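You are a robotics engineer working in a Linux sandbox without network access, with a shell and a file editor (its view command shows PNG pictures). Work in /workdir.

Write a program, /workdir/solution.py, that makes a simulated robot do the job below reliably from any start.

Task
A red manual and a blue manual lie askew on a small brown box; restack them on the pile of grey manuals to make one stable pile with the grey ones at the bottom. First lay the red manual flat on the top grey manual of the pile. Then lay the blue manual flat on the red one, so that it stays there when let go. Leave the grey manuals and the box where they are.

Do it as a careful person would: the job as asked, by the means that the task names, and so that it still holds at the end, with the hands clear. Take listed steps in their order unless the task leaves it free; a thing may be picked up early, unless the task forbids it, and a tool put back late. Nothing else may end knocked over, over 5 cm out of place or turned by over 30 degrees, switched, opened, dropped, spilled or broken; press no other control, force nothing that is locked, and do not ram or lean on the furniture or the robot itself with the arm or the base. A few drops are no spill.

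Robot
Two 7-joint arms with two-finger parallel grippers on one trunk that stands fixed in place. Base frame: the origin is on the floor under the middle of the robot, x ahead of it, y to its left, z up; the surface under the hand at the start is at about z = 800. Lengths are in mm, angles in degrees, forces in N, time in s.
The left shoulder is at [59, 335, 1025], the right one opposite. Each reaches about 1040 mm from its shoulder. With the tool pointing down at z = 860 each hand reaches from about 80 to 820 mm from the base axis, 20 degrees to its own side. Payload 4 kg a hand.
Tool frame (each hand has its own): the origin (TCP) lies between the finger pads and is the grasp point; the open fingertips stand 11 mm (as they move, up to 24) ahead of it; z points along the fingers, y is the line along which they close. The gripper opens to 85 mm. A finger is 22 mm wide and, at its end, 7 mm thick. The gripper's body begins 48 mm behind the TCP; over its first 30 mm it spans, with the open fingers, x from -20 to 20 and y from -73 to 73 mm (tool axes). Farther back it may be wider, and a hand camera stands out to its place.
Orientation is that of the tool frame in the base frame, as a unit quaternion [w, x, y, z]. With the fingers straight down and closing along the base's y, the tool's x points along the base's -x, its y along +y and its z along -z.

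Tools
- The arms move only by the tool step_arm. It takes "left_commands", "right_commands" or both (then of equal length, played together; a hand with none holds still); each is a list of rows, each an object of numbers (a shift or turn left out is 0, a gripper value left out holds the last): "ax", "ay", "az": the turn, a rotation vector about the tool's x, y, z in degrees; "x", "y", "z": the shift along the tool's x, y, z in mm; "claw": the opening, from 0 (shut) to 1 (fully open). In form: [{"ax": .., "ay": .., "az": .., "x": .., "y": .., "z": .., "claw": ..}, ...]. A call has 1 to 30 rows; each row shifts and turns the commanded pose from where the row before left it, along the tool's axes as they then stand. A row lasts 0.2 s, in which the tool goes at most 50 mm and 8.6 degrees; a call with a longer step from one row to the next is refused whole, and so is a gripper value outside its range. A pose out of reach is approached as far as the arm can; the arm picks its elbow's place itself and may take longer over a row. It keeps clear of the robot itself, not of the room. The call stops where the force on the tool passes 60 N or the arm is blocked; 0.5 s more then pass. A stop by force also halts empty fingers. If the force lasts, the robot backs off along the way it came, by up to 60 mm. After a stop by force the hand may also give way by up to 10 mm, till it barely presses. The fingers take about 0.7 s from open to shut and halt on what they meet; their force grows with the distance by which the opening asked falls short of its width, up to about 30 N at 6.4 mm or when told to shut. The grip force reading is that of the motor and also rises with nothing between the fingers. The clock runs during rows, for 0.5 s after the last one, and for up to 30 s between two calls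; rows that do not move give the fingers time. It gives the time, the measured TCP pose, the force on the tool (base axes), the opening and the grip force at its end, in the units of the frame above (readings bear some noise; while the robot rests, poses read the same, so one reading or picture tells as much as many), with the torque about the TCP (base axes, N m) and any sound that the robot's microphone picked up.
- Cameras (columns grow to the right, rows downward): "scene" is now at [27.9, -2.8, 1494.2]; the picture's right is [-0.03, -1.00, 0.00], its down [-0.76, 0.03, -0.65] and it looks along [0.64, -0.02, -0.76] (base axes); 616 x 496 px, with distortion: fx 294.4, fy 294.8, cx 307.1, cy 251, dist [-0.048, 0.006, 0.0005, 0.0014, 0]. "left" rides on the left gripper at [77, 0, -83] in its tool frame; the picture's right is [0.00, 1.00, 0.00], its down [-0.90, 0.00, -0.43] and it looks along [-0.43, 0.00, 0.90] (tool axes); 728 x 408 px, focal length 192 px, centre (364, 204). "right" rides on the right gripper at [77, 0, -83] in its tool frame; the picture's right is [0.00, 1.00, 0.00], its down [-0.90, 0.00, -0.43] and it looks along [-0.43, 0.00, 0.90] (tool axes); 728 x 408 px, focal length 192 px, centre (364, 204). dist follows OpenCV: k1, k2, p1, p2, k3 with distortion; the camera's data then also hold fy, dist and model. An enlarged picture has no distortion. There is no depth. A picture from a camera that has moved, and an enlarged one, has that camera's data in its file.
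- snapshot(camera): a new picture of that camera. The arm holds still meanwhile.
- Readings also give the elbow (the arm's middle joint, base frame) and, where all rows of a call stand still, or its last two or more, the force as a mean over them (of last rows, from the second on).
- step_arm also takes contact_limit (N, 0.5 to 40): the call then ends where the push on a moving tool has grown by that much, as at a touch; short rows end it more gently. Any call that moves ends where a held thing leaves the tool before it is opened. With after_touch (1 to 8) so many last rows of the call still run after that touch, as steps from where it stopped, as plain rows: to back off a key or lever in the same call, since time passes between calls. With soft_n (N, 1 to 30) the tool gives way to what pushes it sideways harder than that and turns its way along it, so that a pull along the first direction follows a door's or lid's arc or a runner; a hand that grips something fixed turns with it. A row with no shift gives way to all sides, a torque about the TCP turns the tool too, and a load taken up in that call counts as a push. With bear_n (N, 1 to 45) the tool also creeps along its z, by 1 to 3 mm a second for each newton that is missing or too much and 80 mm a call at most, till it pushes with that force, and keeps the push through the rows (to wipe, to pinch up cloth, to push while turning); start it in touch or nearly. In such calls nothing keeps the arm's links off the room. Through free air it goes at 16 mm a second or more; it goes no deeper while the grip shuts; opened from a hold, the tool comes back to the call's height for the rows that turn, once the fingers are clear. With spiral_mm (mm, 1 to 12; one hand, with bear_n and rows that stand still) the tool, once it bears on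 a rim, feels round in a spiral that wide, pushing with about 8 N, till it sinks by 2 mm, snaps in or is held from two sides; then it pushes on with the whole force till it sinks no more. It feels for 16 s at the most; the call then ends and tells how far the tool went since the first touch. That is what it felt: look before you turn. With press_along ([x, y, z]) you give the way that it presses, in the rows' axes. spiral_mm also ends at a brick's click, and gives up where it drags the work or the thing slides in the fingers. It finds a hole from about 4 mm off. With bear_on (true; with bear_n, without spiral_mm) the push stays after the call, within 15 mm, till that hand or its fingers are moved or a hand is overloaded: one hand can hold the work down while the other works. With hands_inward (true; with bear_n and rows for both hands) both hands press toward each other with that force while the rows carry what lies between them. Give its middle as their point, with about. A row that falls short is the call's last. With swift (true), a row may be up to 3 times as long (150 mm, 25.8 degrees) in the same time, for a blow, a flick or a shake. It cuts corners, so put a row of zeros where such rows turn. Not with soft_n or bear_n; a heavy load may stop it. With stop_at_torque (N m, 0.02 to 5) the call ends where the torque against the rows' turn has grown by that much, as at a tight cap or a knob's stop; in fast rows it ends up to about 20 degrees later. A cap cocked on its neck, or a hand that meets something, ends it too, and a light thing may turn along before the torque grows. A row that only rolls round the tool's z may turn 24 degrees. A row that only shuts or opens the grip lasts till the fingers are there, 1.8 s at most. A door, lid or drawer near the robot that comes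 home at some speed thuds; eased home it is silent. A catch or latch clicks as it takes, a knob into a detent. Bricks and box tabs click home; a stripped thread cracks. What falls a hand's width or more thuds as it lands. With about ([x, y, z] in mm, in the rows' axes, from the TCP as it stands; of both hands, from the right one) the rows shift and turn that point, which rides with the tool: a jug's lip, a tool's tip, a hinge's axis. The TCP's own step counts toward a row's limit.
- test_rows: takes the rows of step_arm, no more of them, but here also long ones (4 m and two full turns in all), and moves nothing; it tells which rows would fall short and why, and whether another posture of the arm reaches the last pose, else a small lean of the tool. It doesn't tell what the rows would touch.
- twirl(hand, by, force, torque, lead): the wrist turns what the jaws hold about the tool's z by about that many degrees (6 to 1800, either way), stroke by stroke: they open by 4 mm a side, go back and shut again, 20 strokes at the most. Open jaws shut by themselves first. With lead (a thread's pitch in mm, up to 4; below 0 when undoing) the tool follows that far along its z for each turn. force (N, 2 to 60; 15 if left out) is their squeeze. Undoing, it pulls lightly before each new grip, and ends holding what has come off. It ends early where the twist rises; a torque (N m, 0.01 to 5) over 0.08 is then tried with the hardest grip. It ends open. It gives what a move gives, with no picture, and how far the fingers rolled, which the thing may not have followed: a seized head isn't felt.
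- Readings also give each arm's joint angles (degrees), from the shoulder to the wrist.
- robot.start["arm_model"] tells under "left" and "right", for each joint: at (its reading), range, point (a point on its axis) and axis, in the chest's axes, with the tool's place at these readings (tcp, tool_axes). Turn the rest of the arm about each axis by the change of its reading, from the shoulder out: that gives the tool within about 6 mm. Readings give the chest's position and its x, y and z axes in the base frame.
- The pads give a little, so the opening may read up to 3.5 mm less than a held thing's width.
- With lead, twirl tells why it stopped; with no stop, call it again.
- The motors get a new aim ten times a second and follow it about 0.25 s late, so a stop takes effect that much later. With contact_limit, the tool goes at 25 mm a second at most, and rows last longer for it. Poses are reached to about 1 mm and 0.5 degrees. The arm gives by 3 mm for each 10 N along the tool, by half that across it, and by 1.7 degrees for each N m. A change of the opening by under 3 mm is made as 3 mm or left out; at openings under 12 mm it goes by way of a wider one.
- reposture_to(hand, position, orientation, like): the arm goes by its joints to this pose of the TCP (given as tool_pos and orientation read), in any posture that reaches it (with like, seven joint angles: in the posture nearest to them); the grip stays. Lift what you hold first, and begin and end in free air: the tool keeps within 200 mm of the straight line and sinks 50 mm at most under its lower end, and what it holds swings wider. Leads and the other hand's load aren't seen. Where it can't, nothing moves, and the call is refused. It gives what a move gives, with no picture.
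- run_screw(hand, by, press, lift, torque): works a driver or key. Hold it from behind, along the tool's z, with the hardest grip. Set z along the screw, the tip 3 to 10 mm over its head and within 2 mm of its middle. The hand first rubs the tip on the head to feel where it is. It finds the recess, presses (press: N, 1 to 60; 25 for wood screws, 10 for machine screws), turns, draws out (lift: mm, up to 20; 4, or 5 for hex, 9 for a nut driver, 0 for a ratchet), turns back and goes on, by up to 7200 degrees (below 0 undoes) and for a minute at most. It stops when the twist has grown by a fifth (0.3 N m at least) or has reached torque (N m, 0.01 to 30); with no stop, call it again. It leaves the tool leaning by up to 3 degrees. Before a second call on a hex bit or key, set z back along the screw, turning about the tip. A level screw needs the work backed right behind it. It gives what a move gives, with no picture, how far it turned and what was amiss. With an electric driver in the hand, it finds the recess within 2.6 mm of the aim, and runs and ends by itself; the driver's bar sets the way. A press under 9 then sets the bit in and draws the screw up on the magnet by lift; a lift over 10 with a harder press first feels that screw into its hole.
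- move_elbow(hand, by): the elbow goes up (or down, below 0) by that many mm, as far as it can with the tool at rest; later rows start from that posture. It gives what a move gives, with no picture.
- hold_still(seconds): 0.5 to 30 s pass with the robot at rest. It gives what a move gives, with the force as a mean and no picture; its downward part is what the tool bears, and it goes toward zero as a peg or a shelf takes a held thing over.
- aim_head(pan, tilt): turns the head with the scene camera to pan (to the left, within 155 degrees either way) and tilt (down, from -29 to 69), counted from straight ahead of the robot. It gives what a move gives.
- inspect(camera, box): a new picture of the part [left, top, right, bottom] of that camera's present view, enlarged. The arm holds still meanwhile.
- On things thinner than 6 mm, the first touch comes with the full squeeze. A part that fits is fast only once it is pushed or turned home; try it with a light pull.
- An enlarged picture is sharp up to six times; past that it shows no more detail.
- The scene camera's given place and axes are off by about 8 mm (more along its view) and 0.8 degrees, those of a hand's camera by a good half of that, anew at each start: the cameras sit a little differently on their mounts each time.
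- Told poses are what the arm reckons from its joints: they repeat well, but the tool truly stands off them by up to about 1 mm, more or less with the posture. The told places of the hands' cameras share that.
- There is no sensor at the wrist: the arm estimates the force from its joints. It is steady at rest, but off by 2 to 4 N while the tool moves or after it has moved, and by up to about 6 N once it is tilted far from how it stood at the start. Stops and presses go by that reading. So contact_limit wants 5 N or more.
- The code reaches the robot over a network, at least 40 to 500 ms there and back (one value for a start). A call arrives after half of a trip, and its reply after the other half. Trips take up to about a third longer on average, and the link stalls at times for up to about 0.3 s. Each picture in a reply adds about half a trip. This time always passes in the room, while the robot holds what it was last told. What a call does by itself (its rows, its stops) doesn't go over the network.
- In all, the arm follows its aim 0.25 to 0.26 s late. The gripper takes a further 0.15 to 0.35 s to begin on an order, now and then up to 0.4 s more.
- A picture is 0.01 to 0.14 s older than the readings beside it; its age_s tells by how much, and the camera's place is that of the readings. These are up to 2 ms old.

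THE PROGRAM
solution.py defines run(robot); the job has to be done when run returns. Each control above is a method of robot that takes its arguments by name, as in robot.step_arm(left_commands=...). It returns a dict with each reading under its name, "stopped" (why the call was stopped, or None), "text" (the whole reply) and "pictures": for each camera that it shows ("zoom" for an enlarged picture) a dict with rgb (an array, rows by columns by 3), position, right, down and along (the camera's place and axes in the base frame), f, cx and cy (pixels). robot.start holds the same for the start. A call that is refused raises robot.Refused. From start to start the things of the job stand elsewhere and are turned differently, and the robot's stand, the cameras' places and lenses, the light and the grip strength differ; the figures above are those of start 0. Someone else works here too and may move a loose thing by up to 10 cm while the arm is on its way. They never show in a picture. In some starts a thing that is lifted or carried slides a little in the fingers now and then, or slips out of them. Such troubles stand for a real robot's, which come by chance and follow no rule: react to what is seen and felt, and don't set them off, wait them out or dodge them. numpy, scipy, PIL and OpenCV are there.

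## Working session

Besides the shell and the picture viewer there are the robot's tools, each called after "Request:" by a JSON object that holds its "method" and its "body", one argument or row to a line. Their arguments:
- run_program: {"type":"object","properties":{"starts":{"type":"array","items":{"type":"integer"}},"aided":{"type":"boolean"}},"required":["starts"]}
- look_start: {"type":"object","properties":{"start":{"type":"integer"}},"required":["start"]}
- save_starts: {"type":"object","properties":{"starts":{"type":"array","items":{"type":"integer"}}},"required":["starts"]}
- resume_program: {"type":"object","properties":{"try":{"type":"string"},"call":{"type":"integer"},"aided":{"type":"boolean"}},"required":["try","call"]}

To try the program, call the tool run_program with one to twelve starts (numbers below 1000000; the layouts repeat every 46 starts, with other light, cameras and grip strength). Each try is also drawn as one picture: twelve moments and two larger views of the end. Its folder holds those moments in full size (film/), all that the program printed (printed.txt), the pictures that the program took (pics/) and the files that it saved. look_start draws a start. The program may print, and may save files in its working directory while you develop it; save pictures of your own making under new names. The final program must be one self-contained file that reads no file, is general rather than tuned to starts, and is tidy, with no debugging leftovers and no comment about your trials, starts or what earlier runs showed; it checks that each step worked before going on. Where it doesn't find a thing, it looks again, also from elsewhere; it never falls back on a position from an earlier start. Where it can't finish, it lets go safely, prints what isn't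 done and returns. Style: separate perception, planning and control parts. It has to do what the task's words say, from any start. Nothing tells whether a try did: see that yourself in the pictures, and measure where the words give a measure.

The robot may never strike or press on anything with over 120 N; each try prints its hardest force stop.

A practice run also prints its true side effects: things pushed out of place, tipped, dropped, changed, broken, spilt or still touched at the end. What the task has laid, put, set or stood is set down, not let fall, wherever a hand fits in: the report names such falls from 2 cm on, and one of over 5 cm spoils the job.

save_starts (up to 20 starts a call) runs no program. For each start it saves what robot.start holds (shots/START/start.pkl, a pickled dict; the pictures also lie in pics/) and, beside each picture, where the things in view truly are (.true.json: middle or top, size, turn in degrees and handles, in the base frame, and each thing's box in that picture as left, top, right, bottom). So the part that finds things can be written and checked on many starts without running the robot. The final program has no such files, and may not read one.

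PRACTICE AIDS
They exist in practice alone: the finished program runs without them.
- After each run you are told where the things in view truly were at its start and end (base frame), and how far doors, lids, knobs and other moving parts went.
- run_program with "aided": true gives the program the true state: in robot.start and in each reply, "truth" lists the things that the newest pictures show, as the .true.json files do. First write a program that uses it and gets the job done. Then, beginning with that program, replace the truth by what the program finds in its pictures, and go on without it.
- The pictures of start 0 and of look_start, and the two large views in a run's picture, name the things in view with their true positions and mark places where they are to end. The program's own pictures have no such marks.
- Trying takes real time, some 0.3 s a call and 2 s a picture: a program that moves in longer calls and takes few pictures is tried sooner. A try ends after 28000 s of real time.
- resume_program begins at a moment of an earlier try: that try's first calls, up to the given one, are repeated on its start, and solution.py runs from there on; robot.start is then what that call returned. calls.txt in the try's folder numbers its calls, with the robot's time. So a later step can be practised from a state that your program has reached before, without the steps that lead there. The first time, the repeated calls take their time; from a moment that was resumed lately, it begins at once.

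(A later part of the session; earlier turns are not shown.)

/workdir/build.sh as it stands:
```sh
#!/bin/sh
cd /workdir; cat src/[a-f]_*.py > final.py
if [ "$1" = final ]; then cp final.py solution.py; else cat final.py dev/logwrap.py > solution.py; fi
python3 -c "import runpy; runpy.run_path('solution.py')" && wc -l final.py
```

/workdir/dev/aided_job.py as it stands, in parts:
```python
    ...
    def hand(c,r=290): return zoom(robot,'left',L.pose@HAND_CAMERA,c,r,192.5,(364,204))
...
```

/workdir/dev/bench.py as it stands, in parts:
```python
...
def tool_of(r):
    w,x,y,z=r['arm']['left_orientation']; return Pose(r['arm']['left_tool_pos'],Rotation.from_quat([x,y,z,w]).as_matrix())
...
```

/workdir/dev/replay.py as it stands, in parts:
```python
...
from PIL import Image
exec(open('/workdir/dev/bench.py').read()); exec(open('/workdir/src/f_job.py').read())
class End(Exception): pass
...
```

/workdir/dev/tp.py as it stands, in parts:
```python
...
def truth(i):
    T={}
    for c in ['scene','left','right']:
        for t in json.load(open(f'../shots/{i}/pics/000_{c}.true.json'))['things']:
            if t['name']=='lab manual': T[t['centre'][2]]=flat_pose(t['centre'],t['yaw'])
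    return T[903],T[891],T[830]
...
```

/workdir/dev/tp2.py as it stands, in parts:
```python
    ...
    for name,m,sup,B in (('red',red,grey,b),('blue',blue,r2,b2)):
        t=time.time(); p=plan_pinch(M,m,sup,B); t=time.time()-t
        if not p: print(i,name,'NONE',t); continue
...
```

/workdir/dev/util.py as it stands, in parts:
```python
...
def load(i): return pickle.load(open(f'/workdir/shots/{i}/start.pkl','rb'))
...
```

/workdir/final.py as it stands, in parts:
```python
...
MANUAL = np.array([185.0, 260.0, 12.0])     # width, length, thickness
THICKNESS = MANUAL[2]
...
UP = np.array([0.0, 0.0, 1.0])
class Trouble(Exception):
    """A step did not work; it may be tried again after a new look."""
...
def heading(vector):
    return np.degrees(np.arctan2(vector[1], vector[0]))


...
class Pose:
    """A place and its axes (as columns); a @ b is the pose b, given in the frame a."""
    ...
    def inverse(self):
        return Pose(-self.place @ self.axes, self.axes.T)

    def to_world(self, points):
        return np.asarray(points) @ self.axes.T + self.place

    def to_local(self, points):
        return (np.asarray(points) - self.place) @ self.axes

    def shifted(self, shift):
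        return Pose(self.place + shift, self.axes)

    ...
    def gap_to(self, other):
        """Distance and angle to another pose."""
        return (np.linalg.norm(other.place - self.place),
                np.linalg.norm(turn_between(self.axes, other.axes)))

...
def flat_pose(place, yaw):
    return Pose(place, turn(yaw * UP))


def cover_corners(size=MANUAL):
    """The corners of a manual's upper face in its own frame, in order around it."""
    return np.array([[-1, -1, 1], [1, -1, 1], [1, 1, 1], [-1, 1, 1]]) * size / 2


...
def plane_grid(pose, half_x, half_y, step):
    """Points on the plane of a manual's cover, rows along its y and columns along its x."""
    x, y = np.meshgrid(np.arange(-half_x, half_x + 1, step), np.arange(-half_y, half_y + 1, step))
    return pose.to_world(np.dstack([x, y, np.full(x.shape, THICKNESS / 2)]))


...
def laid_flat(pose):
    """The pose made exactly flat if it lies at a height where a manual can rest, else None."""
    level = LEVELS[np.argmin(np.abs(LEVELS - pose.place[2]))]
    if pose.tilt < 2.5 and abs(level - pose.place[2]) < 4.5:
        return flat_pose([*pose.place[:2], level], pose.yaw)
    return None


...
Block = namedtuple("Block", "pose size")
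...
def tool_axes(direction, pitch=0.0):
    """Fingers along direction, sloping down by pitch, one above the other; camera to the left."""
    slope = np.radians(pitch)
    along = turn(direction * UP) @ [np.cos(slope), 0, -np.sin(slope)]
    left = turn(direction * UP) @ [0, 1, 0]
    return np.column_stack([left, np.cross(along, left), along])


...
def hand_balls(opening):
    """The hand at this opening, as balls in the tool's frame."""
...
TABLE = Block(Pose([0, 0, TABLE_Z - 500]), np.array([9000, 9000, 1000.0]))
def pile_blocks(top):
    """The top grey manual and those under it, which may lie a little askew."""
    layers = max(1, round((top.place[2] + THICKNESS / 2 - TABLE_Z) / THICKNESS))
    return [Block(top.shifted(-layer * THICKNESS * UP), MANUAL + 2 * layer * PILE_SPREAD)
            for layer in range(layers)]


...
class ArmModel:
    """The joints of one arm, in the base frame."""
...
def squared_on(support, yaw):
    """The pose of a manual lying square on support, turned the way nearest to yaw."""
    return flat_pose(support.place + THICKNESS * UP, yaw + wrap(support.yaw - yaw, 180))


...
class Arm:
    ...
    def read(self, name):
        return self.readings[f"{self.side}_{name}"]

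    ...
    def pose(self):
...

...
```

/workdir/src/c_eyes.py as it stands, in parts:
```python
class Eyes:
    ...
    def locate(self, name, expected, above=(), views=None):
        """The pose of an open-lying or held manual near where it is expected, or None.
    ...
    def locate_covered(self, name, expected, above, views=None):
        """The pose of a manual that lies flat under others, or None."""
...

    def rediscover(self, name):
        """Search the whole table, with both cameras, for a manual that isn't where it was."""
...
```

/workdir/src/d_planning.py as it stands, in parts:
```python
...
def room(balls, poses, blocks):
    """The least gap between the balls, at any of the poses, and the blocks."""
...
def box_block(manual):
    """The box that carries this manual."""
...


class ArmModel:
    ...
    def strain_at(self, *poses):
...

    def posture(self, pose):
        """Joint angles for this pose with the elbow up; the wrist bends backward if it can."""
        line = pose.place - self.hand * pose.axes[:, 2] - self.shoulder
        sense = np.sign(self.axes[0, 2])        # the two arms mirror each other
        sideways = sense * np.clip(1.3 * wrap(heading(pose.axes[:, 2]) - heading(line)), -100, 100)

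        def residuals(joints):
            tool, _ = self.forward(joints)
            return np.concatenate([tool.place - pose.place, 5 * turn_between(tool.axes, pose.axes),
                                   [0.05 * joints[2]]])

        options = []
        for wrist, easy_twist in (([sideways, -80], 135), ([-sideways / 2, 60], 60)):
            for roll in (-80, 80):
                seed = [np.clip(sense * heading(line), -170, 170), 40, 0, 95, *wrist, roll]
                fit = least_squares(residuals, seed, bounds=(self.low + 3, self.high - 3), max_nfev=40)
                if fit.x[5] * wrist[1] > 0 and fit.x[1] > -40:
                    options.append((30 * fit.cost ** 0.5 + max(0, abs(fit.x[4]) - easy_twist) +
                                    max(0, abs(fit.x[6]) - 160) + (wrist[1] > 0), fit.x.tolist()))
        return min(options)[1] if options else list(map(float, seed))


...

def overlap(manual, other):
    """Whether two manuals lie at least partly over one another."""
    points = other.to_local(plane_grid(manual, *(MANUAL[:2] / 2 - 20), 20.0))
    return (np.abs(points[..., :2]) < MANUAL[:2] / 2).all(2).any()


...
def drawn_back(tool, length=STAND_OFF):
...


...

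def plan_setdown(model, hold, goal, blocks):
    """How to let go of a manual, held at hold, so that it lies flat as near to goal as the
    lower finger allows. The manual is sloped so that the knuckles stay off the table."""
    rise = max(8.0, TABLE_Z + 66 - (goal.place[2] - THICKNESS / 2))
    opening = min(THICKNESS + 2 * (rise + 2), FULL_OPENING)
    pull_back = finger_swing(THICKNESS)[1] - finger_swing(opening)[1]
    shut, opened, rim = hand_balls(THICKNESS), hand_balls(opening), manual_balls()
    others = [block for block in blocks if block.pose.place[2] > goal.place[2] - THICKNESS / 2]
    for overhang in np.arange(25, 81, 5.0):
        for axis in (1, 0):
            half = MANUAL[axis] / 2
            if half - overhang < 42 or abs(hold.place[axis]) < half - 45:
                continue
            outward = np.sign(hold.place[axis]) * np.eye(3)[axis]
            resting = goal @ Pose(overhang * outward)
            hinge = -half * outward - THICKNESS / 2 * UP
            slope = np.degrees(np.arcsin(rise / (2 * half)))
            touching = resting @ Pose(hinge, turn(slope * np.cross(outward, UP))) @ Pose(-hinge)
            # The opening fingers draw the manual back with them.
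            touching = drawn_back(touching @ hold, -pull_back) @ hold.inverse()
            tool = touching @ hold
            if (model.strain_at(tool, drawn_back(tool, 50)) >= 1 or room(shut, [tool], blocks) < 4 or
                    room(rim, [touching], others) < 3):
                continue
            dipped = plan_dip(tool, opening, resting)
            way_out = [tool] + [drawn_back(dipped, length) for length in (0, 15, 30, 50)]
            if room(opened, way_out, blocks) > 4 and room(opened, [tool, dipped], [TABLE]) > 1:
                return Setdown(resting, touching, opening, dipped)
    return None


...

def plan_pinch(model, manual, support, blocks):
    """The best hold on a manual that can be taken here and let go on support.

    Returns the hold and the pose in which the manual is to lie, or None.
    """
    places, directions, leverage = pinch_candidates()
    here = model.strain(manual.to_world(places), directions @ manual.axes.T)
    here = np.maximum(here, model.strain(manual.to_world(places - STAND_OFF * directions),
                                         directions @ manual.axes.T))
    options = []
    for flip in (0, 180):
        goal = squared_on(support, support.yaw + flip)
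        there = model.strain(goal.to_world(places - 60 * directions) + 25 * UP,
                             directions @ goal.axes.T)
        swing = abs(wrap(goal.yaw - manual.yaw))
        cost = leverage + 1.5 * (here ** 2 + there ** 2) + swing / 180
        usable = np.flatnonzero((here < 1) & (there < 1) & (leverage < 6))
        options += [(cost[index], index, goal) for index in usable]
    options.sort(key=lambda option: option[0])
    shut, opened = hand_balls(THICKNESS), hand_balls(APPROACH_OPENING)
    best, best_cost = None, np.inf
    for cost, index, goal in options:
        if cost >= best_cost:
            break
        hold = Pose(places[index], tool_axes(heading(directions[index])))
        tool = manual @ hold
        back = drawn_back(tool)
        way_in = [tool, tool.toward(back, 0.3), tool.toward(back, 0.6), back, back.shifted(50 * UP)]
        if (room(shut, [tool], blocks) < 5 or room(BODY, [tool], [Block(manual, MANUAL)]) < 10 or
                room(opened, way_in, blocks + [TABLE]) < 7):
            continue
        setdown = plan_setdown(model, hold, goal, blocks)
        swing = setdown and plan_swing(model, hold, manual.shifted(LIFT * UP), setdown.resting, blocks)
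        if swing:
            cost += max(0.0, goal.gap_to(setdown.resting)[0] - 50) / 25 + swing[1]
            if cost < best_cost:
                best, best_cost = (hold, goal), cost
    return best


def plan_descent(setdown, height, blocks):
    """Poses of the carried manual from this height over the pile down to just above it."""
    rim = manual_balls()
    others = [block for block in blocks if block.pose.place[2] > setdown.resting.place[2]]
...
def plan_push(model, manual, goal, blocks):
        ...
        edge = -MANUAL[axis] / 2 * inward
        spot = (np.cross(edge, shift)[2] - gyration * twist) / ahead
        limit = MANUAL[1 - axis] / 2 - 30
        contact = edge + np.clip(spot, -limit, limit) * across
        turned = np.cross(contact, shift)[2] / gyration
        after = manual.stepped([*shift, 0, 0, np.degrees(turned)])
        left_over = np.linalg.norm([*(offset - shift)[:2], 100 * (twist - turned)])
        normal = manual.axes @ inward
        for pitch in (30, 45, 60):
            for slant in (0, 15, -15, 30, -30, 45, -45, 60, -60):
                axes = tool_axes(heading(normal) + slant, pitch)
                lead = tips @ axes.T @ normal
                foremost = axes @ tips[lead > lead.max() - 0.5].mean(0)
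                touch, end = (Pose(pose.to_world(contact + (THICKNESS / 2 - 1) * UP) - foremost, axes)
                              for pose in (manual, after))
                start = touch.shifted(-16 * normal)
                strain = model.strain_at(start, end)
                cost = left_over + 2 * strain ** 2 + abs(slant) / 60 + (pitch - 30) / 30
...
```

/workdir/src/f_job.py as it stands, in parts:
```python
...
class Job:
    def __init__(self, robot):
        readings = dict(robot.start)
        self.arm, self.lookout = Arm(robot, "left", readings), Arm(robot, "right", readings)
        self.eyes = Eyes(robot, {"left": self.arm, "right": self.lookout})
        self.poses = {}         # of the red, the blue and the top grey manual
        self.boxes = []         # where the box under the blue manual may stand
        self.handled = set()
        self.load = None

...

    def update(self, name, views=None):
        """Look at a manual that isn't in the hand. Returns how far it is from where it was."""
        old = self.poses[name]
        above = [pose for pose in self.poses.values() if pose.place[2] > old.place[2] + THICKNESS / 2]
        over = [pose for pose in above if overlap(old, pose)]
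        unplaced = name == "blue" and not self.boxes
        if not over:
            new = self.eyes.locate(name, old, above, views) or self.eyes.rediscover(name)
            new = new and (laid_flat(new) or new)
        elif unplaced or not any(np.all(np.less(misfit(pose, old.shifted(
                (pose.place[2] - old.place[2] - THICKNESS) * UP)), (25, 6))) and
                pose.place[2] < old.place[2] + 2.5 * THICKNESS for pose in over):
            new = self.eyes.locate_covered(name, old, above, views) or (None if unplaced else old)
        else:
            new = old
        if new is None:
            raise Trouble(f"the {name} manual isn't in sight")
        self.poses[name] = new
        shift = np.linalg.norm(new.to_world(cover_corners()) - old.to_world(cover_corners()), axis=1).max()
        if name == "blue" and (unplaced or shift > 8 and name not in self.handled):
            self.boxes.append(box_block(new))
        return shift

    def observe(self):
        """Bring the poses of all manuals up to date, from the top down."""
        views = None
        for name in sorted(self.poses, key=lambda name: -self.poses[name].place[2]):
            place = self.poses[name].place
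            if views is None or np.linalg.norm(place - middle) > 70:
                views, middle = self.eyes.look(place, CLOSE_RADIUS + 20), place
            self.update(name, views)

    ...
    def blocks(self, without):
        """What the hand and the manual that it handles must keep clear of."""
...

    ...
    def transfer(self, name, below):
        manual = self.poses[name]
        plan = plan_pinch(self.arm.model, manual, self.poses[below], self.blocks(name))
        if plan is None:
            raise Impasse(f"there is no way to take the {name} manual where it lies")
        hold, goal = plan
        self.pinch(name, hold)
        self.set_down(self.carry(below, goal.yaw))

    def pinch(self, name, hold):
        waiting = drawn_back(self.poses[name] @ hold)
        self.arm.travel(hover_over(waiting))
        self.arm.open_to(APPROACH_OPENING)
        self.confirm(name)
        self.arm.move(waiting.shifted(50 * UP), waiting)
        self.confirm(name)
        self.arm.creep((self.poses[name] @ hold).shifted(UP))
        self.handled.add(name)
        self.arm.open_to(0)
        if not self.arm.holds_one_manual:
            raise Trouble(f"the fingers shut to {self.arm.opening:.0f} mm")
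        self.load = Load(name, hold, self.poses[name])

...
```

```bash
cd /workdir && python3 - <<'EOF'
p='src/d_planning.py'; s=open(p).read()
s=s.replace('''def overlap(manual, other):
    """Whether two manuals lie at least partly over one another."""
    points = other.to_local(plane_grid(manual, *(MANUAL[:2] / 2 - 20), 20.0))
    return (np.abs(points[..., :2]) < MANUAL[:2] / 2).all(2).any()
''','''def covered_share(manual, above):
    """The share of a manual that lies under those above."""
    points = plane_grid(manual, *(MANUAL[:2] / 2 - 5), 10.0)
    under = [(np.abs(other.to_local(points)[..., :2]) < MANUAL[:2] / 2).all(2) for other in above]
    return np.any(under, axis=0).mean()
''')
s=s.replace('''def plan_setdown(model, hold, goal, blocks):
    """How to let go of a manual, held at hold, so that it lies flat as near to goal as the
    lower finger allows. The manual is sloped so that the knuckles stay off the table."""
''','''def plan_setdown(model, hold, goal, blocks, reserve=False):
    """How to let go of a manual, held at hold, so that it lies flat as near to goal as the
    lower finger allows. The manual is sloped so that the knuckles stay off the table.
    With reserve, the plan leaves room for the manual to shift in the fingers."""
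    least_support, most_strain = (42, 0.85) if reserve else (30, 1.0)
''')
s=s.replace("for overhang in np.arange(25, 81, 5.0):","for overhang in np.arange(25, 91, 5.0):")
s=s.replace("if half - overhang < 42 or abs","if half - overhang < least_support or abs")
s=s.replace('''            if (model.strain_at(tool, drawn_back(tool, 50)) >= 1 or room(shut, [tool], blocks) < 4 or
                    room(rim, [touching], others) < 3):''','''            if (model.strain_at(tool, drawn_back(tool, 50)) >= most_strain or
                    room(shut, [tool], blocks) < 4 or room(rim, [touching], others) < 3 + 3 * reserve):''')
s=s.replace('''def plan_pinch(model, manual, support, blocks):
    """The best hold on a manual that can be taken here and let go on support.
''','''def plan_pinch(model, manual, support, blocks, failed):
    """The best hold on a manual that can be taken here and let go on support; holds near the
    failed ones are less welcome.
''')
s=s.replace('''    options = []
    for flip in (0, 180):''','''    doubt = sum(np.linalg.norm(places - hold.place, axis=1) < 20 for hold in failed) * 0.6
    options = []
    for flip in (0, 180):''')
s=s.replace("cost = leverage + 1.5 * (here ** 2 + there ** 2) + swing / 180","cost = leverage + 1.5 * (here ** 2 + there ** 2) + swing / 180 + doubt")
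s=s.replace("setdown = plan_setdown(model, hold, goal, blocks)\n        swing","setdown = plan_setdown(model, hold, goal, blocks, reserve=True)\n        swing")
s=s.replace("    return best\n\n\n\n\ndef plan_viewpoint","    return best\n\n\ndef plan_viewpoint")
open(p,'w').write(s)

p='src/f_job.py'; s=open(p).read()
i=s.index("    def update(self"); j=s.index("    def observe(self")
s=s[:i]+'''    def update(self, name, views=None):
        """Look at a manual that isn't in the hand. Returns how far it is from where it was."""
        old = self.poses[name]
        above = [pose for pose in self.poses.values() if pose.place[2] > old.place[2] + THICKNESS / 2]
        covered = covered_share(old, above)
        if covered < 0.1:
            new = self.eyes.locate(name, old, above, views) or self.eyes.rediscover(name)
            new = new and (laid_flat(new) or new)
        elif name == "blue":
            new = self.eyes.locate_covered(name, old, above, views) or self.boxes and old
        else:
            # In the pile, other edges pass for a covered manual's: only a large shift is believed.
            new = covered < 0.85 and self.eyes.locate_covered(name, old, above, views)
            new = new if new and new.gap_to(old)[0] > 25 else old
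        if not new:
            raise Trouble(f"the {name} manual isn't in sight")
        self.poses[name] = new
        shift = np.linalg.norm(new.to_world(cover_corners()) - old.to_world(cover_corners()), axis=1).max()
        if name == "blue" and not self.holds_taken[name] and (shift > 8 or not self.boxes):
            self.boxes.append(box_block(new))
        return shift

'''+s[j:]
s=s.replace("        self.handled = set()\n",'        self.holds_taken = {"red": [], "blue": []}\n')
s=s.replace("        self.handled.add(name)\n","        self.holds_taken[name].append(hold)\n")
s=s.replace('''        manual = self.poses[name]
        plan = plan_pinch(self.arm.model, manual, self.poses[below], self.blocks(name))''','''        plan = plan_pinch(self.arm.model, self.poses[name], self.poses[below], self.blocks(name),
                          failed=self.holds_taken[name])''')
open(p,'w').write(s)
p='src/c_eyes.py'; s=open(p).read().rstrip('\n')+'\n\n\n'; open(p,'w').write(s)
EOF
./build.sh; sed -i 's/plan_pinch(M,m,sup,B)/plan_pinch(M,m,sup,B,[])/' dev/tp2.py; cd dev; nproc; for k in "0 1 2 3 4 5 6" "7 8 9 10 11 12 13 14" "15 16 17 18 19 20 21" "22 23 24 25 26 27 28 29"; do (OMP_NUM_THREADS=1 python3 tp2.py $k > ../tmp/tp_${k%% *}.txt 2>&1 &) ; done; sleep 150; cat ../tmp/tp_0.txt ../tmp/tp_7.txt ../tmp/tp_15.txt ../tmp/tp_22.txt
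```

```text
1315 final.py
2
0 red [-87.3 114.3] -18 lev 3.3 pick -48 place 31 over [-0. 55.] bow 120 0.2 z925 table 1.5 3.3 push -40 t 0.7
0 blue [-84.4  90.2] -18 lev 2.3 pick -63 place 30 over [-50.  -0.] bow 90 0.2 z913 table 10.2 17.3 push 49 t 1.4
1 red [-87.5 119.8] -24 lev 3.3 pick -53 place 25 over [-0. 50.] bow 90 0.5 z925 table 2.6 5.5 push -40 t 1.4
1 blue [-84.4  90.2] -18 lev 2.3 pick -63 place 30 over [-50.  -0.] bow 90 0.2 z913 table 10.2 17.3 push 49 t 1.0
2 red [-87.5 119.8] -24 lev 3.3 pick -53 place 25 over [-0. 50.] bow 120 0.5 z925 table 2.6 5.5 push -40 t 1.0
2 blue [-84.4  90.2] -18 lev 2.3 pick -63 place 30 over [-50.   0.] bow 90 0.2 z913 table 10.2 17.3 push 19 t 5.7
3 red [-87.5 119.8] -24 lev 3.3 pick -53 place 25 over [-0. 50.] bow 60 0.1 z925 table 2.6 5.5 push -25 t 0.8
3 blue [-84.4  90.2] -18 lev 2.3 pick -63 place 30 over [-50.  -0.] bow 30 0.1 z913 table 10.2 17.3 push 34 t 0.9
4 red [-87.5 119.8] -24 lev 3.3 pick -53 place 25 over [-0. 50.] bow 90 1.0 z925 table 2.6 5.5 push -40 t 2.0
4 blue [   7.1 -114. ] 66 lev 2.1 pick 20 place -65 over [  0. -55.] bow 120 1.3 z973 table 7.4 9.9 push -41 t 29.2
5 red [-87.5 119.8] -24 lev 3.3 pick -99 place -19 over [-0. 50.] bow 0 0.0 z925 table 2.6 5.5 push -41 t 0.4
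5 blue [-90.   69.1] -12 lev 2.7 pick -101 place -8 over [-45.   0.] bow 0 0.0 z913 table 11.0 20.1 push -11 t 0.2
6 red [-87.3 114.3] -18 lev 3.3 pick -48 place 31 over [-0. 55.] bow 120 0.9 z925 table 1.5 3.3 push -40 t 0.6
6 blue [-84.4  90.2] -18 lev 2.3 pick -63 place 30 over [-50.  -0.] bow 120 0.4 z913 table 10.2 17.3 push -10 t 4.5
7 red [-87.5 119.8] -24 lev 3.3 pick -53 place 25 over [-0. 50.] bow 0 0.0 z925 table 2.6 5.5 push -10 t 0.9
7 blue [-84.4  90.2] -18 lev 2.3 pick -63 place 30 over [-50.  -0.] bow 0 0.0 z913 table 10.2 17.3 push 19 t 0.8
8 red [-87.5 119.8] -24 lev 3.3 pick -53 place 25 over [-0. 50.] bow 120 0.2 z925 table 2.6 5.5 push -40 t 0.9
8 blue [-84.4  90.2] -18 lev 2.3 pick -63 place 30 over [-50.  -0.] bow 60 0.1 z913 table 10.2 17.3 push -10 t 4.0
9 red [-87.5 119.8] -24 lev 3.3 pick -53 place 25 over [-0. 50.] bow 0 0.0 z925 table 2.6 5.5 push -10 t 0.6
9 blue [-84.4  90.2] -18 lev 2.3 pick -63 place 30 over [-50.  -0.] bow 0 0.0 z913 table 10.2 17.3 push 34 t 0.8
10 red [-87.3 114.3] -18 lev 3.3 pick -48 place 31 over [-0. 55.] bow 120 0.6 z925 table 1.5 3.3 push -40 t 1.1
10 blue [-84.4  90.2] -18 lev 2.3 pick -63 place 30 over [-50.  -0.] bow 120 0.2 z913 table 10.2 17.3 push 49 t 6.1
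11 red [-87.3 114.3] -18 lev 3.3 pick -48 place 31 over [-0. 55.] bow 90 1.1 z925 table 1.5 3.3 push -40 t 1.6
11 blue [-84.4  90.2] -18 lev 2.3 pick -63 place 30 over [-50.   0.] bow 120 0.4 z913 table 10.2 17.3 push -10 t 10.3
12 red [-87.5 119.8] -24 lev 3.3 pick -53 place 25 over [-0. 50.] bow 60 0.1 z925 table 2.6 5.5 push -40 t 0.7
12 blue [-84.4  90.2] -18 lev 2.3 pick -63 place 30 over [-50.  -0.] bow 30 0.1 z913 table 10.2 17.3 push 34 t 1.3
13 red [-87.5 119.8] -24 lev 3.3 pick -53 place 25 over [-0. 50.] bow 30 0.1 z925 table 2.6 5.5 push -40 t 0.8
13 blue [-84.4  90.2] -18 lev 2.3 pick -63 place 30 over [-50.  -0.] bow 0 0.0 z913 table 10.2 17.3 push 34 t 0.8
14 red [-87.3 114.3] -18 lev 3.3 pick -48 place 31 over [-0. 55.] bow 120 0.7 z925 table 1.5 3.3 push -40 t 1.2
14 blue [-84.4  90.2] -18 lev 2.3 pick -63 place 30 over [-50.  -0.] bow 150 0.3 z913 table 10.2 17.3 push 49 t 4.8
15 red [-87.5 119.8] -24 lev 3.3 pick -53 place 25 over [-0. 50.] bow 60 0.1 z925 table 2.6 5.5 push -40 t 0.9
15 blue [-84.4  90.2] -18 lev 2.3 pick -63 place 30 over [-50.  -0.] bow 30 0.1 z913 table 10.2 17.3 push 34 t 1.0
16 red [-87.5 119.8] -24 lev 3.3 pick -53 place 25 over [-0. 50.] bow 90 0.9 z925 table 2.6 5.5 push -40 t 1.9
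16 blue [   7.1 -114. ] 66 lev 2.1 pick 20 place -65 over [  0. -55.] bow 120 1.3 z973 table 7.4 9.9 push -41 t 33.0
17 red [-87.5 119.8] -24 lev 3.3 pick -53 place 25 over [-0. 50.] bow 120 0.8 z925 table 2.6 5.5 push -40 t 1.4
17 blue [-84.4  90.2] -18 lev 2.3 pick -63 place 30 over [-50.   0.] bow 120 0.2 z913 table 10.2 17.3 None t 5.0
18 red [-87.5 119.8] -24 lev 3.3 pick -53 place 25 over [-0. 50.] bow 120 0.4 z925 table 2.6 5.5 push -40 t 0.4
18 blue [-84.4  90.2] -18 lev 2.3 pick -63 place 30 over [-50.  -0.] bow 90 0.2 z913 table 10.2 17.3 push 19 t 1.8
19 red [-87.5 119.8] -24 lev 3.3 pick -53 place 25 over [-0. 50.] bow 120 0.5 z925 table 2.6 5.5 push -40 t 0.5
19 blue [-84.4  90.2] -18 lev 2.3 pick -63 place 30 over [-50.   0.] bow 90 0.2 z913 table 10.2 17.3 push 4 t 2.8
20 red [-87.3 114.3] -18 lev 3.3 pick -48 place 31 over [-0. 55.] bow 120 0.5 z925 table 1.5 3.3 push -40 t 0.6
20 blue [-84.4  90.2] -18 lev 2.3 pick -63 place 30 over [-50.  -0.] bow 120 0.2 z913 table 10.2 17.3 push 49 t 1.4
21 red [-87.7 119.2] -30 lev 3.3 pick -59 place 19 over [-0. 55.] bow 60 0.1 z925 table 2.9 4.4 push -25 t 0.5
21 blue [-84.4  90.2] -18 lev 2.3 pick -63 place 30 over [-50.  -0.] bow 60 0.1 z913 table 10.2 17.3 push 49 t 0.4
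22 red [-87.5 119.8] -24 lev 3.3 pick -53 place 25 over [-0. 50.] bow 120 0.5 z925 table 2.6 5.5 push -40 t 1.2
22 blue [-84.4  90.2] -18 lev 2.3 pick -63 place 30 over [-50.   0.] bow 90 0.2 z913 table 10.2 17.3 push 19 t 5.8
23 red [-87.5 119.8] -24 lev 3.3 pick -53 place 25 over [-0. 50.] bow 120 0.3 z925 table 2.6 5.5 push -40 t 0.9
23 blue [-84.4  90.2] -18 lev 2.3 pick -63 place 30 over [-50.  -0.] bow 60 0.1 z913 table 10.2 17.3 push 4 t 6.0
24 red [-87.5 119.8] -24 lev 3.3 pick -53 place 25 over [-0. 50.] bow 120 0.6 z925 table 2.6 5.5 push -40 t 1.1
24 blue [-84.4  90.2] -18 lev 2.3 pick -63 place 30 over [-50.   0.] bow 90 0.2 z913 table 10.2 17.3 push 4 t 7.4
25 red [-87.5 119.8] -24 lev 3.3 pick -53 place 25 over [-0. 50.] bow 30 0.1 z925 table 2.6 5.5 push -10 t 0.7
25 blue [-84.4  90.2] -18 lev 2.3 pick -63 place 30 over [-50.  -0.] bow 0 0.0 z913 table 10.2 17.3 push 34 t 0.9
26 red [-87.5 119.8] -24 lev 3.3 pick -53 place 25 over [-0. 50.] bow 90 0.2 z925 table 2.6 5.5 push -40 t 0.8
26 blue [-84.4  90.2] -18 lev 2.3 pick -63 place 30 over [-50.  -0.] bow 60 0.1 z913 table 10.2 17.3 push 49 t 3.1
27 red [-87.5 119.8] -24 lev 3.3 pick -53 place 25 over [-0. 50.] bow 30 0.1 z925 table 2.6 5.5 push -25 t 0.8
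27 blue [-84.4  90.2] -18 lev 2.3 pick -63 place 30 over [-50.  -0.] bow 30 0.1 z913 table 10.2 17.3 push 34 t 0.9
28 red [-87.3 120.3] -18 lev 3.9 pick -48 place 31 over [-0. 50.] bow 120 1.1 z925 table 2.2 5.2 push -40 t 1.9
28 blue [-84.4  90.2] -18 lev 2.3 pick -63 place 30 over [-50.   0.] bow 150 0.4 z913 table 10.2 17.3 push 49 t 5.3
29 red [-87.5 119.8] -24 lev 3.3 pick -53 place 25 over [-0. 50.] bow 30 0.1 z925 table 2.6 5.5 push -40 t 0.8
29 blue [-84.4  90.2] -18 lev 2.3 pick -63 place 30 over [-50.  -0.] bow 30 0.1 z913 table 10.2 17.3 push 49 t 0.6
```

```bash
cd /workdir/dev && cat tp.py | head -20; cat > ../tmp/a.py <<'EOF'
import os; os.chdir('/workdir/dev'); import sys; sys.path.insert(0,'.')
from tp import *
i=17
s=pickle.load(open(f'../shots/{i}/start.pkl','rb')); M=ArmModel(s,'left'); red,blue,grey=truth(i)
print(red.place,grey.place,grey.yaw)
r2=squared_on(grey,0); B=[box_block(blue),Block(r2,MANUAL)]+pile_blocks(grey)
goal=squared_on(r2,49); manual=goal@Pose([-50,0,0]); balls=hand_balls(0.); tips=balls[balls[:,2]>15,:3]
normal=manual.axes[:,0]; contact=np.array([-92.5,0,0])
for pitch in (15,30,45,60,75,88):
    row=[]
    for slant in (-75,-60,-45,-30,-15,0,15,30,45,60,75):
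        axes = tool_axes(heading(normal) + slant, pitch)
        lead = tips @ axes.T @ normal
        foremost = axes @ tips[lead > lead.max() - 0.5].mean(0)
        touch, end = (Pose(pose.to_world(contact + (THICKNESS / 2 - 1) * UP) - foremost, axes) for pose in (manual, goal))
        start = touch.shifted(-16 * normal)
        row.append('%4.1f/%5.1f'%(M.strain_at(start,end),room(balls, [start.shifted(60 * UP), start, touch, end], B + [TABLE])))
    print(pitch,' '.join(row))
EOF
python3 ../tmp/a.py
```

```text
import json,pickle,time,sys
exec(''.join(open('/workdir/src/'+f).read() for f in ['a_head.py','b_perception.py','d_planning.py']))
def truth(i):
    T={}
    for c in ['scene','left','right']:
        for t in json.load(open(f'../shots/{i}/pics/000_{c}.true.json'))['things']:
            if t['name']=='lab manual': T[t['centre'][2]]=flat_pose(t['centre'],t['yaw'])
    return T[903],T[891],T[830]
np.set_printoptions(suppress=True,precision=1,linewidth=200)
if __name__=='__main__':
  for i in map(int,sys.argv[1:]):
    s=pickle.load(open(f'../shots/{i}/start.pkl','rb')); M=ArmModel(s,'left'); red,blue,grey=truth(i)
    b=[Block(blue,MANUAL),box_block(blue)]+pile_blocks(grey)
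    r2=squared_on(grey,0); b2=[box_block(blue),Block(r2,MANUAL)]+pile_blocks(grey)
    for name,m,sup,B in (('red',red,grey,b),('blue',blue,r2,b2)):
        t=time.time(); p=plan_pinch(M,m,sup,B,B); t=time.time()-t
        if not p: print(i,name,'NONE',t); continue
        hold,goal=p; sd=plan_setdown(M,hold,goal,B); tool=m@hold; t2=sd.touching@hold
        P,D,Lv=pinch_candidates(); k=np.argmin(np.linalg.norm(P-hold.place,axis=1)+np.linalg.norm(D-hold.axes[:,2],axis=1))
        pu=plan_push(M,sd.resting,goal,B)
[629.  49. 903.] [804. 252. 830.] 49.00000000000001
15  0.2/  1.0  0.2/ -5.6  0.0/-29.0  0.0/-43.2  0.0/-43.2  0.0/-43.2  0.7/-43.2  1.6/-43.2  2.4/-43.2  3.1/-25.3  3.6/-11.7
30  0.0/  1.9  0.0/ -6.5  0.0/-15.2  0.0/-30.4  0.0/-43.3  0.0/-43.3  0.5/-43.3  1.4/-42.4  2.1/-24.8  2.8/-14.6  3.3/  0.5
45  0.8/  2.8  1.0/ -1.2  0.6/-14.4  0.0/-18.2  0.0/-21.8  0.0/-25.9  0.5/-21.8  1.2/-17.7  1.8/-16.7  2.4/ -7.3  2.8/  2.8
60  0.6/  4.9  0.6/  1.7  0.2/ -2.4  0.0/-10.0  0.0/-10.0  0.1/-10.0  0.6/-10.0  1.1/ -8.9  1.5/ -0.6  1.9/  5.9  2.3/  4.9
75  0.0/  6.0  0.0/  9.8  0.0/  4.5  0.1/  3.9  0.3/  3.7  0.5/  4.6  0.7/  3.6  1.0/  5.0  1.2/  4.5  1.4/  9.8  1.6/  6.0
88  0.8/  8.6  0.8/  7.7  0.7/  6.0  0.8/  6.7  0.8/  7.7  0.8/  8.6  0.8/  7.7  0.9/  6.7  1.0/  6.0  1.0/  7.7  1.1/  8.6
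```

```bash
cd /workdir && python3 - <<'EOF'
p='src/d_planning.py'; s=open(p).read()
s=s.replace('''        for pitch in (30, 45, 60):
            for slant in (0, 15, -15, 30, -30, 45, -45, 60, -60):''','''        for pitch, height in ((30, 5), (45, 3), (60, 1.5), (75, 0)):
            for slant in sorted(range(-75, 76, 15), key=abs):''')
s=s.replace("touch, end = (Pose(pose.to_world(contact + (THICKNESS / 2 - 1) * UP) - foremost, axes)","touch, end = (Pose(pose.to_world(contact + height * UP) - foremost, axes)")
open(p,'w').write(s)
EOF
./build.sh
```

```text
1315 final.py
```

Request:
{"method": "run_program", "body": {
  "starts": [17,2,6,11,28,24,14,18,19,20,21,22],
  "aided": true
}}

```text
start 17: the program ran to its end; ended at 214 s after 141 calls; force stops 0; side effects: none; picture: runs/010_start17/film.png
truly, at the start (base frame, mm): lab manual middle [629.0, 49.0, 903.0], turned -30.0 degrees; lab manual middle [804.0, 252.0, 830.0], turned 49.0 degrees; lab manual middle [636.0, 42.0, 891.0], turned -45.0 degrees; burn paper box middle [636.0, 42.0, 842.0], turned -45.0 degrees; lab manual middle [804.0, 252.0, 818.0], turned 42.0 degrees; lab manual middle [804.0, 252.0, 806.0], turned 35.0 degrees
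truly, at the end (base frame, mm): lab manual middle [805.0, 257.0, 842.0], turned 50.0 degrees; lab manual middle [805.0, 252.0, 830.0], turned 49.0 degrees; lab manual middle [805.0, 257.0, 854.0], turned 50.0 degrees; burn paper box middle [636.0, 42.0, 842.0], turned -45.0 degrees; tied lead coil middle [832.0, -200.0, 828.0], turned -8.0 degrees; tied lead coil middle [832.0, -200.0, 809.0], turned -45.0 degrees; tied lead coil middle [839.0, -9.0, 828.0], turned 66.0 degrees
Done: the red manual lies on the grey pile and the blue one on the red.

start 2: the program ran to its end; ended at 223 s after 142 calls; force stops 0; side effects: none; picture: runs/010_start2/film.png
truly, at the start (base frame, mm): lab manual middle [629.0, 50.0, 903.0], turned -30.0 degrees; lab manual middle [831.0, 280.0, 830.0], turned 49.0 degrees; lab manual middle [636.0, 43.0, 891.0], turned -45.0 degrees; burn paper box middle [636.0, 43.0, 842.0], turned -45.0 degrees
truly, at the end (base frame, mm): lab manual middle [831.0, 284.0, 842.0], turned 49.0 degrees; lab manual middle [832.0, 280.0, 830.0], turned 49.0 degrees; lab manual middle [830.0, 283.0, 854.0], turned 49.0 degrees; burn paper box middle [636.0, 43.0, 842.0], turned -45.0 degrees; tied lead coil middle [860.0, -172.0, 828.0], turned -8.0 degrees
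Done: the red manual lies on the grey pile and the blue one on the red.

start 6: the program ran to its end; ended at 234 s after 142 calls; force stops 0; side effects: none; picture: runs/010_start6/film.png
truly, at the start (base frame, mm): lab manual middle [594.0, 85.0, 903.0], turned -30.0 degrees; lab manual middle [788.0, 308.0, 830.0], turned 49.0 degrees; lab manual middle [601.0, 78.0, 891.0], turned -45.0 degrees; burn paper box middle [601.0, 78.0, 842.0], turned -45.0 degrees; lab manual middle [788.0, 308.0, 818.0], turned 42.0 degrees; lab manual middle [788.0, 308.0, 806.0], turned 35.0 degrees
truly, at the end (base frame, mm): lab manual middle [790.0, 312.0, 842.0], turned 50.0 degrees; lab manual middle [789.0, 308.0, 830.0], turned 49.0 degrees; lab manual middle [789.0, 312.0, 854.0], turned 49.0 degrees; burn paper box middle [601.0, 78.0, 842.0], turned -45.0 degrees; tied lead coil middle [817.0, -145.0, 828.0], turned -8.0 degrees
  BIG ERROR 111 locate_covered red [ -2.  -10.2   0.   -0.5]
Done: the red manual lies on the grey pile and the blue one on the red.

start 11: the program ran to its end; ended at 221 s after 142 calls; force stops 0; side effects: none; picture: runs/010_start11/film.png
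truly, at the start (base frame, mm): lab manual middle [594.0, 85.0, 903.0], turned -30.0 degrees; lab manual middle [774.0, 293.0, 830.0], turned 49.0 degrees; lab manual middle [601.0, 78.0, 891.0], turned -45.0 degrees; burn paper box middle [601.0, 78.0, 842.0], turned -45.0 degrees
truly, at the end (base frame, mm): lab manual middle [775.0, 297.0, 842.0], turned 50.0 degrees; lab manual middle [774.0, 292.0, 830.0], turned 49.0 degrees; lab manual middle [772.0, 295.0, 854.0], turned 50.0 degrees; burn paper box middle [601.0, 78.0, 842.0], turned -45.0 degrees; tied lead coil middle [802.0, -160.0, 828.0], turned -8.0 degrees
  BIG ERROR 111 locate_covered red [ -3.9 -10.7   0.    0.2]
Done: the red manual lies on the grey pile and the blue one on the red.

start 28: the program ran to its end; ended at 229 s after 142 calls; force stops 0; side effects: none; picture: runs/010_start28/film.png
truly, at the start (base frame, mm): lab manual middle [559.0, 49.0, 903.0], turned -30.0 degrees; lab manual middle [762.0, 281.0, 830.0], turned 49.0 degrees; lab manual middle [566.0, 42.0, 891.0], turned -45.0 degrees; burn paper box middle [566.0, 42.0, 842.0], turned -45.0 degrees; lab manual middle [762.0, 281.0, 818.0], turned 42.0 degrees; tied lead coil middle [791.0, -171.0, 828.0], turned -8.0 degrees; lab manual middle [762.0, 281.0, 806.0], turned 35.0 degrees; tied lead coil middle [798.0, 20.0, 828.0], turned 66.0 degrees; tied lead coil middle [791.0, -171.0, 809.0], turned -45.0 degrees
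truly, at the end (base frame, mm): lab manual middle [763.0, 285.0, 842.0], turned 49.0 degrees; lab manual middle [763.0, 281.0, 830.0], turned 49.0 degrees; lab manual middle [760.0, 282.0, 854.0], turned 50.0 degrees; burn paper box middle [566.0, 42.0, 842.0], turned -45.0 degrees; tied lead coil middle [791.0, -171.0, 828.0], turned -8.0 degrees; tied lead coil middle [791.0, -171.0, 809.0], turned -45.0 degrees
Done: the red manual lies on the grey pile and the blue one on the red.

start 24: the program ran to its end; ended at 221 s after 142 calls; force stops 0; side effects: none; picture: runs/010_start24/film.png
truly, at the start (base frame, mm): lab manual middle [629.0, 50.0, 903.0], turned -30.0 degrees; lab manual middle [817.0, 266.0, 830.0], turned 49.0 degrees; lab manual middle [636.0, 43.0, 891.0], turned -45.0 degrees; burn paper box middle [636.0, 43.0, 842.0], turned -45.0 degrees
truly, at the end (base frame, mm): lab manual middle [818.0, 270.0, 842.0], turned 50.0 degrees; lab manual middle [818.0, 266.0, 830.0], turned 49.0 degrees; lab manual middle [818.0, 270.0, 854.0], turned 49.0 degrees; burn paper box middle [636.0, 43.0, 842.0], turned -45.0 degrees; tied lead coil middle [846.0, -186.0, 828.0], turned -8.0 degrees; tied lead coil middle [846.0, -186.0, 809.0], turned -45.0 degrees
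Done: the red manual lies on the grey pile and the blue one on the red.

start 14: the program ran to its end; ended at 235 s after 142 calls; force stops 0; side effects: none; picture: runs/010_start14/film.png
truly, at the start (base frame, mm): lab manual middle [594.0, 85.0, 903.0], turned -30.0 degrees; lab manual middle [822.0, 342.0, 830.0], turned 49.0 degrees; lab manual middle [601.0, 78.0, 891.0], turned -45.0 degrees; burn paper box middle [601.0, 78.0, 842.0], turned -45.0 degrees; lab manual middle [822.0, 342.0, 818.0], turned 42.0 degrees
truly, at the end (base frame, mm): lab manual middle [824.0, 346.0, 842.0], turned 50.0 degrees; lab manual middle [823.0, 341.0, 830.0], turned 49.0 degrees; lab manual middle [823.0, 345.0, 854.0], turned 50.0 degrees; burn paper box middle [601.0, 78.0, 842.0], turned -45.0 degrees; tied lead coil middle [851.0, -111.0, 828.0], turned -8.0 degrees
Done: the red manual lies on the grey pile and the blue one on the red.

start 18: the program ran to its end; ended at 227 s after 142 calls; force stops 0; side effects: none; picture: runs/010_start18/film.png
truly, at the start (base frame, mm): lab manual middle [629.0, 50.0, 903.0], turned -30.0 degrees; lab manual middle [862.0, 311.0, 830.0], turned 49.0 degrees; lab manual middle [636.0, 43.0, 891.0], turned -45.0 degrees; burn paper box middle [636.0, 43.0, 842.0], turned -45.0 degrees
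truly, at the end (base frame, mm): lab manual middle [863.0, 313.0, 842.0], turned 50.0 degrees; lab manual middle [863.0, 310.0, 830.0], turned 49.0 degrees; lab manual middle [861.0, 311.0, 854.0], turned 49.0 degrees; burn paper box middle [636.0, 43.0, 842.0], turned -45.0 degrees
Done: the red manual lies on the grey pile and the blue one on the red.

start 19: the program ran to its end; ended at 252 s after 142 calls; force stops 0; side effects: none; picture: runs/010_start19/film.png
truly, at the start (base frame, mm): lab manual middle [629.0, 49.0, 903.0], turned -30.0 degrees; lab manual middle [829.0, 277.0, 830.0], turned 49.0 degrees; lab manual middle [636.0, 42.0, 891.0], turned -45.0 degrees; burn paper box middle [636.0, 42.0, 842.0], turned -45.0 degrees; lab manual middle [829.0, 277.0, 818.0], turned 42.0 degrees; lab manual middle [829.0, 277.0, 806.0], turned 35.0 degrees
truly, at the end (base frame, mm): lab manual middle [831.0, 281.0, 842.0], turned 50.0 degrees; lab manual middle [829.0, 277.0, 830.0], turned 49.0 degrees; lab manual middle [829.0, 279.0, 854.0], turned 49.0 degrees; burn paper box middle [636.0, 42.0, 842.0], turned -45.0 degrees; tied lead coil middle [857.0, -175.0, 828.0], turned -8.0 degrees
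Done: the red manual lies on the grey pile and the blue one on the red.

start 20: the program ran to its end; ended at 231 s after 140 calls; force stops 0; side effects: none; picture: runs/010_start20/film.png
truly, at the start (base frame, mm): lab manual middle [594.0, 85.0, 903.0], turned -30.0 degrees; lab manual middle [846.0, 365.0, 830.0], turned 49.0 degrees; lab manual middle [601.0, 78.0, 891.0], turned -45.0 degrees; burn paper box middle [601.0, 78.0, 842.0], turned -45.0 degrees
truly, at the end (base frame, mm): lab manual middle [848.0, 369.0, 842.0], turned 50.0 degrees; lab manual middle [846.0, 364.0, 830.0], turned 49.0 degrees; lab manual middle [846.0, 369.0, 854.0], turned 50.0 degrees; burn paper box middle [601.0, 78.0, 842.0], turned -45.0 degrees
Done: the red manual lies on the grey pile and the blue one on the red.

start 21: the program ran to its end; ended at 237 s after 140 calls; force stops 0; side effects: none; picture: runs/010_start21/film.png
truly, at the start (base frame, mm): lab manual middle [559.0, 50.0, 903.0], turned -30.0 degrees; lab manual middle [935.0, 455.0, 830.0], turned 49.0 degrees; lab manual middle [566.0, 43.0, 891.0], turned -45.0 degrees; burn paper box middle [566.0, 43.0, 842.0], turned -45.0 degrees
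truly, at the end (base frame, mm): lab manual middle [936.0, 456.0, 842.0], turned 49.0 degrees; lab manual middle [936.0, 454.0, 830.0], turned 49.0 degrees; lab manual middle [935.0, 458.0, 854.0], turned 49.0 degrees; burn paper box middle [566.0, 43.0, 842.0], turned -45.0 degrees
  BIG ERROR 112 locate_covered red [ -9.8 -13.7  -0.   -0. ]
  BIG ERROR 125 locate_covered red [ -9.7 -13.7  -0.   -0. ]
Done: the red manual lies on the grey pile and the blue one on the red.

start 22: the program ran to its end; ended at 222 s after 142 calls; force stops 0; side effects: none; picture: runs/010_start22/film.png
truly, at the start (base frame, mm): lab manual middle [629.0, 49.0, 903.0], turned -30.0 degrees; lab manual middle [831.0, 279.0, 830.0], turned 49.0 degrees; lab manual middle [636.0, 42.0, 891.0], turned -45.0 degrees; burn paper box middle [636.0, 42.0, 842.0], turned -45.0 degrees; lab manual middle [831.0, 279.0, 818.0], turned 42.0 degrees; lab manual middle [831.0, 279.0, 806.0], turned 35.0 degrees
truly, at the end (base frame, mm): lab manual middle [832.0, 283.0, 842.0], turned 49.0 degrees; lab manual middle [832.0, 279.0, 830.0], turned 49.0 degrees; lab manual middle [831.0, 280.0, 854.0], turned 49.0 degrees; burn paper box middle [636.0, 42.0, 842.0], turned -45.0 degrees; tied lead coil middle [859.0, -173.0, 828.0], turned -8.0 degrees
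Done: the red manual lies on the grey pile and the blue one on the red.
```

```bash
cd /workdir && cat > dev/holds.py <<'EOF'
"""True pose of the tool in the held manual's frame at each look (aided runs)."""
import sys; exec(open('/workdir/dev/bench.py').read())
for d in sys.argv[1:]:
    recs=[json.loads(l) for l in open(d+'/log.jsonl')]; last=None; line=''; first=None
    for r in recs:
        if 'left_tool_pos' in r:
            last=r
            if abs(r['left_gripper_width']-12)>4 and first is not None: line+=' ||'; first=None
        elif last and r.get('truth') and r['kw']['camera']=='scene' and abs(last['left_gripper_width']-12)<4:
            tool=tool_of(dict(arm=last)); t=min((t for t in r['truth'] if t['name']=='lab manual'),key=lambda t:np.linalg.norm((t['centre']-tool.place)*[1,1,8]))
            h=flat_pose(t['centre'],t['yaw']).inverse()@tool; v=np.r_[h.place[:2],heading(h.axes[:,2])]
            if first is None: first=v; line+=f" F{last['left_gripper_force']:.0f}"
            dv=v-first; line+=f" {dv[0]:.0f},{dv[1]:.0f},{dv[2]:.0f}/{t['tilt']:.0f}"
    print(d.split('_')[-1],line)
EOF
python3 dev/holds.py runs/010_start*
```

```text
start11  F32 0,0,0/1 0,0,0/1 -4,4,-1/1 -3,5,-1/1 -4,4,-0/1 -4,4,-0/7 || F32 0,0,0/1 -1,1,0/1 -1,1,0/1 -1,1,0/1 -2,1,-1/1 -2,2,-1/6 ||
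start14  F23 0,0,0/1 0,0,0/1 0,-1,0/1 0,-1,0/1 -0,-1,0/1 -0,-1,0/7 || F24 0,0,0/0 -1,-1,0/0 -0,-1,0/1 -0,-1,0/1 -1,-1,0/1 -1,-1,0/6 ||
start17  F29 0,0,0/1 0,0,0/1 -0,-0,0/1 -0,-1,0/1 -1,-0,0/1 -1,-0,0/7 || F29 0,0,0/1 0,0,0/1 1,1,-0/1 1,1,-0/1 -1,1,-0/1 -0,1,-1/6 ||
start18  F43 0,0,0/0 0,0,0/0 1,0,0/1 1,0,0/1 0,-0,0/1 1,-1,0/7 || F42 0,0,0/0 0,0,0/0 -1,-1,0/0 -1,-1,0/0 -1,0,1/1 1,1,-0/6 ||
start19  F33 0,0,0/1 0,0,0/1 -0,0,0/1 -0,0,0/1 -0,-1,0/1 1,-1,-0/7 || F33 0,0,0/1 -2,-2,1/1 -1,-1,1/1 -1,-1,1/1 -0,-1,0/0 0,-1,0/6 ||
start2  F33 0,0,0/0 0,0,0/0 -2,-0,0/1 -2,-0,0/1 -1,1,-0/1 -1,-0,0/7 || F33 0,0,0/1 0,0,0/1 0,-0,0/1 0,-0,0/1 -0,1,-0/1 1,0,-0/6 ||
start20  F22 0,0,0/1 0,0,0/1 0,-0,0/1 0,-0,0/1 -0,-0,0/1 -1,-1,1/7 || F22 0,0,0/1 0,0,0/1 -0,-1,1/1 -0,-1,1/1 -1,-1,1/1 0,-0,0/6 ||
start21  F30 0,0,0/1 0,0,0/1 -2,-2,7/1 -2,-2,7/1 -1,-1,6/1 -1,-2,6/7 || F30 0,0,0/1 0,0,0/1 -4,7,-0/1 -4,7,-0/1 -3,7,-0/1 -3,7,-0/5 ||
start22  F32 0,0,0/1 0,0,0/1 2,1,-1/1 2,1,-1/1 1,1,-0/1 1,-0,-0/7 || F33 0,0,0/0 0,0,0/1 -1,2,-1/1 -1,2,-1/1 -2,3,-1/1 0,4,-2/6 ||
start24  F20 0,0,0/4 0,0,0/3 -1,-1,1/1 -1,-1,1/1 -0,-1,1/1 0,-2,1/8 || F20 0,0,0/1 0,0,0/1 -3,4,2/1 -3,4,2/1 -3,3,1/1 -2,3,1/6 ||
start28  F43 0,0,0/1 -0,1,0/1 -8,6,-1/1 -8,6,-1/1 -7,8,-1/1 -8,6,-1/7 || F43 0,0,0/1 0,0,0/1 -0,0,-0/0 -1,-1,-0/1 -4,3,0/1 -3,4,-1/6 ||
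start6  F22 0,0,0/1 0,0,0/1 -1,-1,0/1 -2,-1,0/1 -1,-1,-0/1 -1,-1,0/7 || F22 0,0,0/1 0,0,0/1 -0,-1,0/1 -0,-1,0/1 1,1,-1/1 -0,-0,0/6 ||
```

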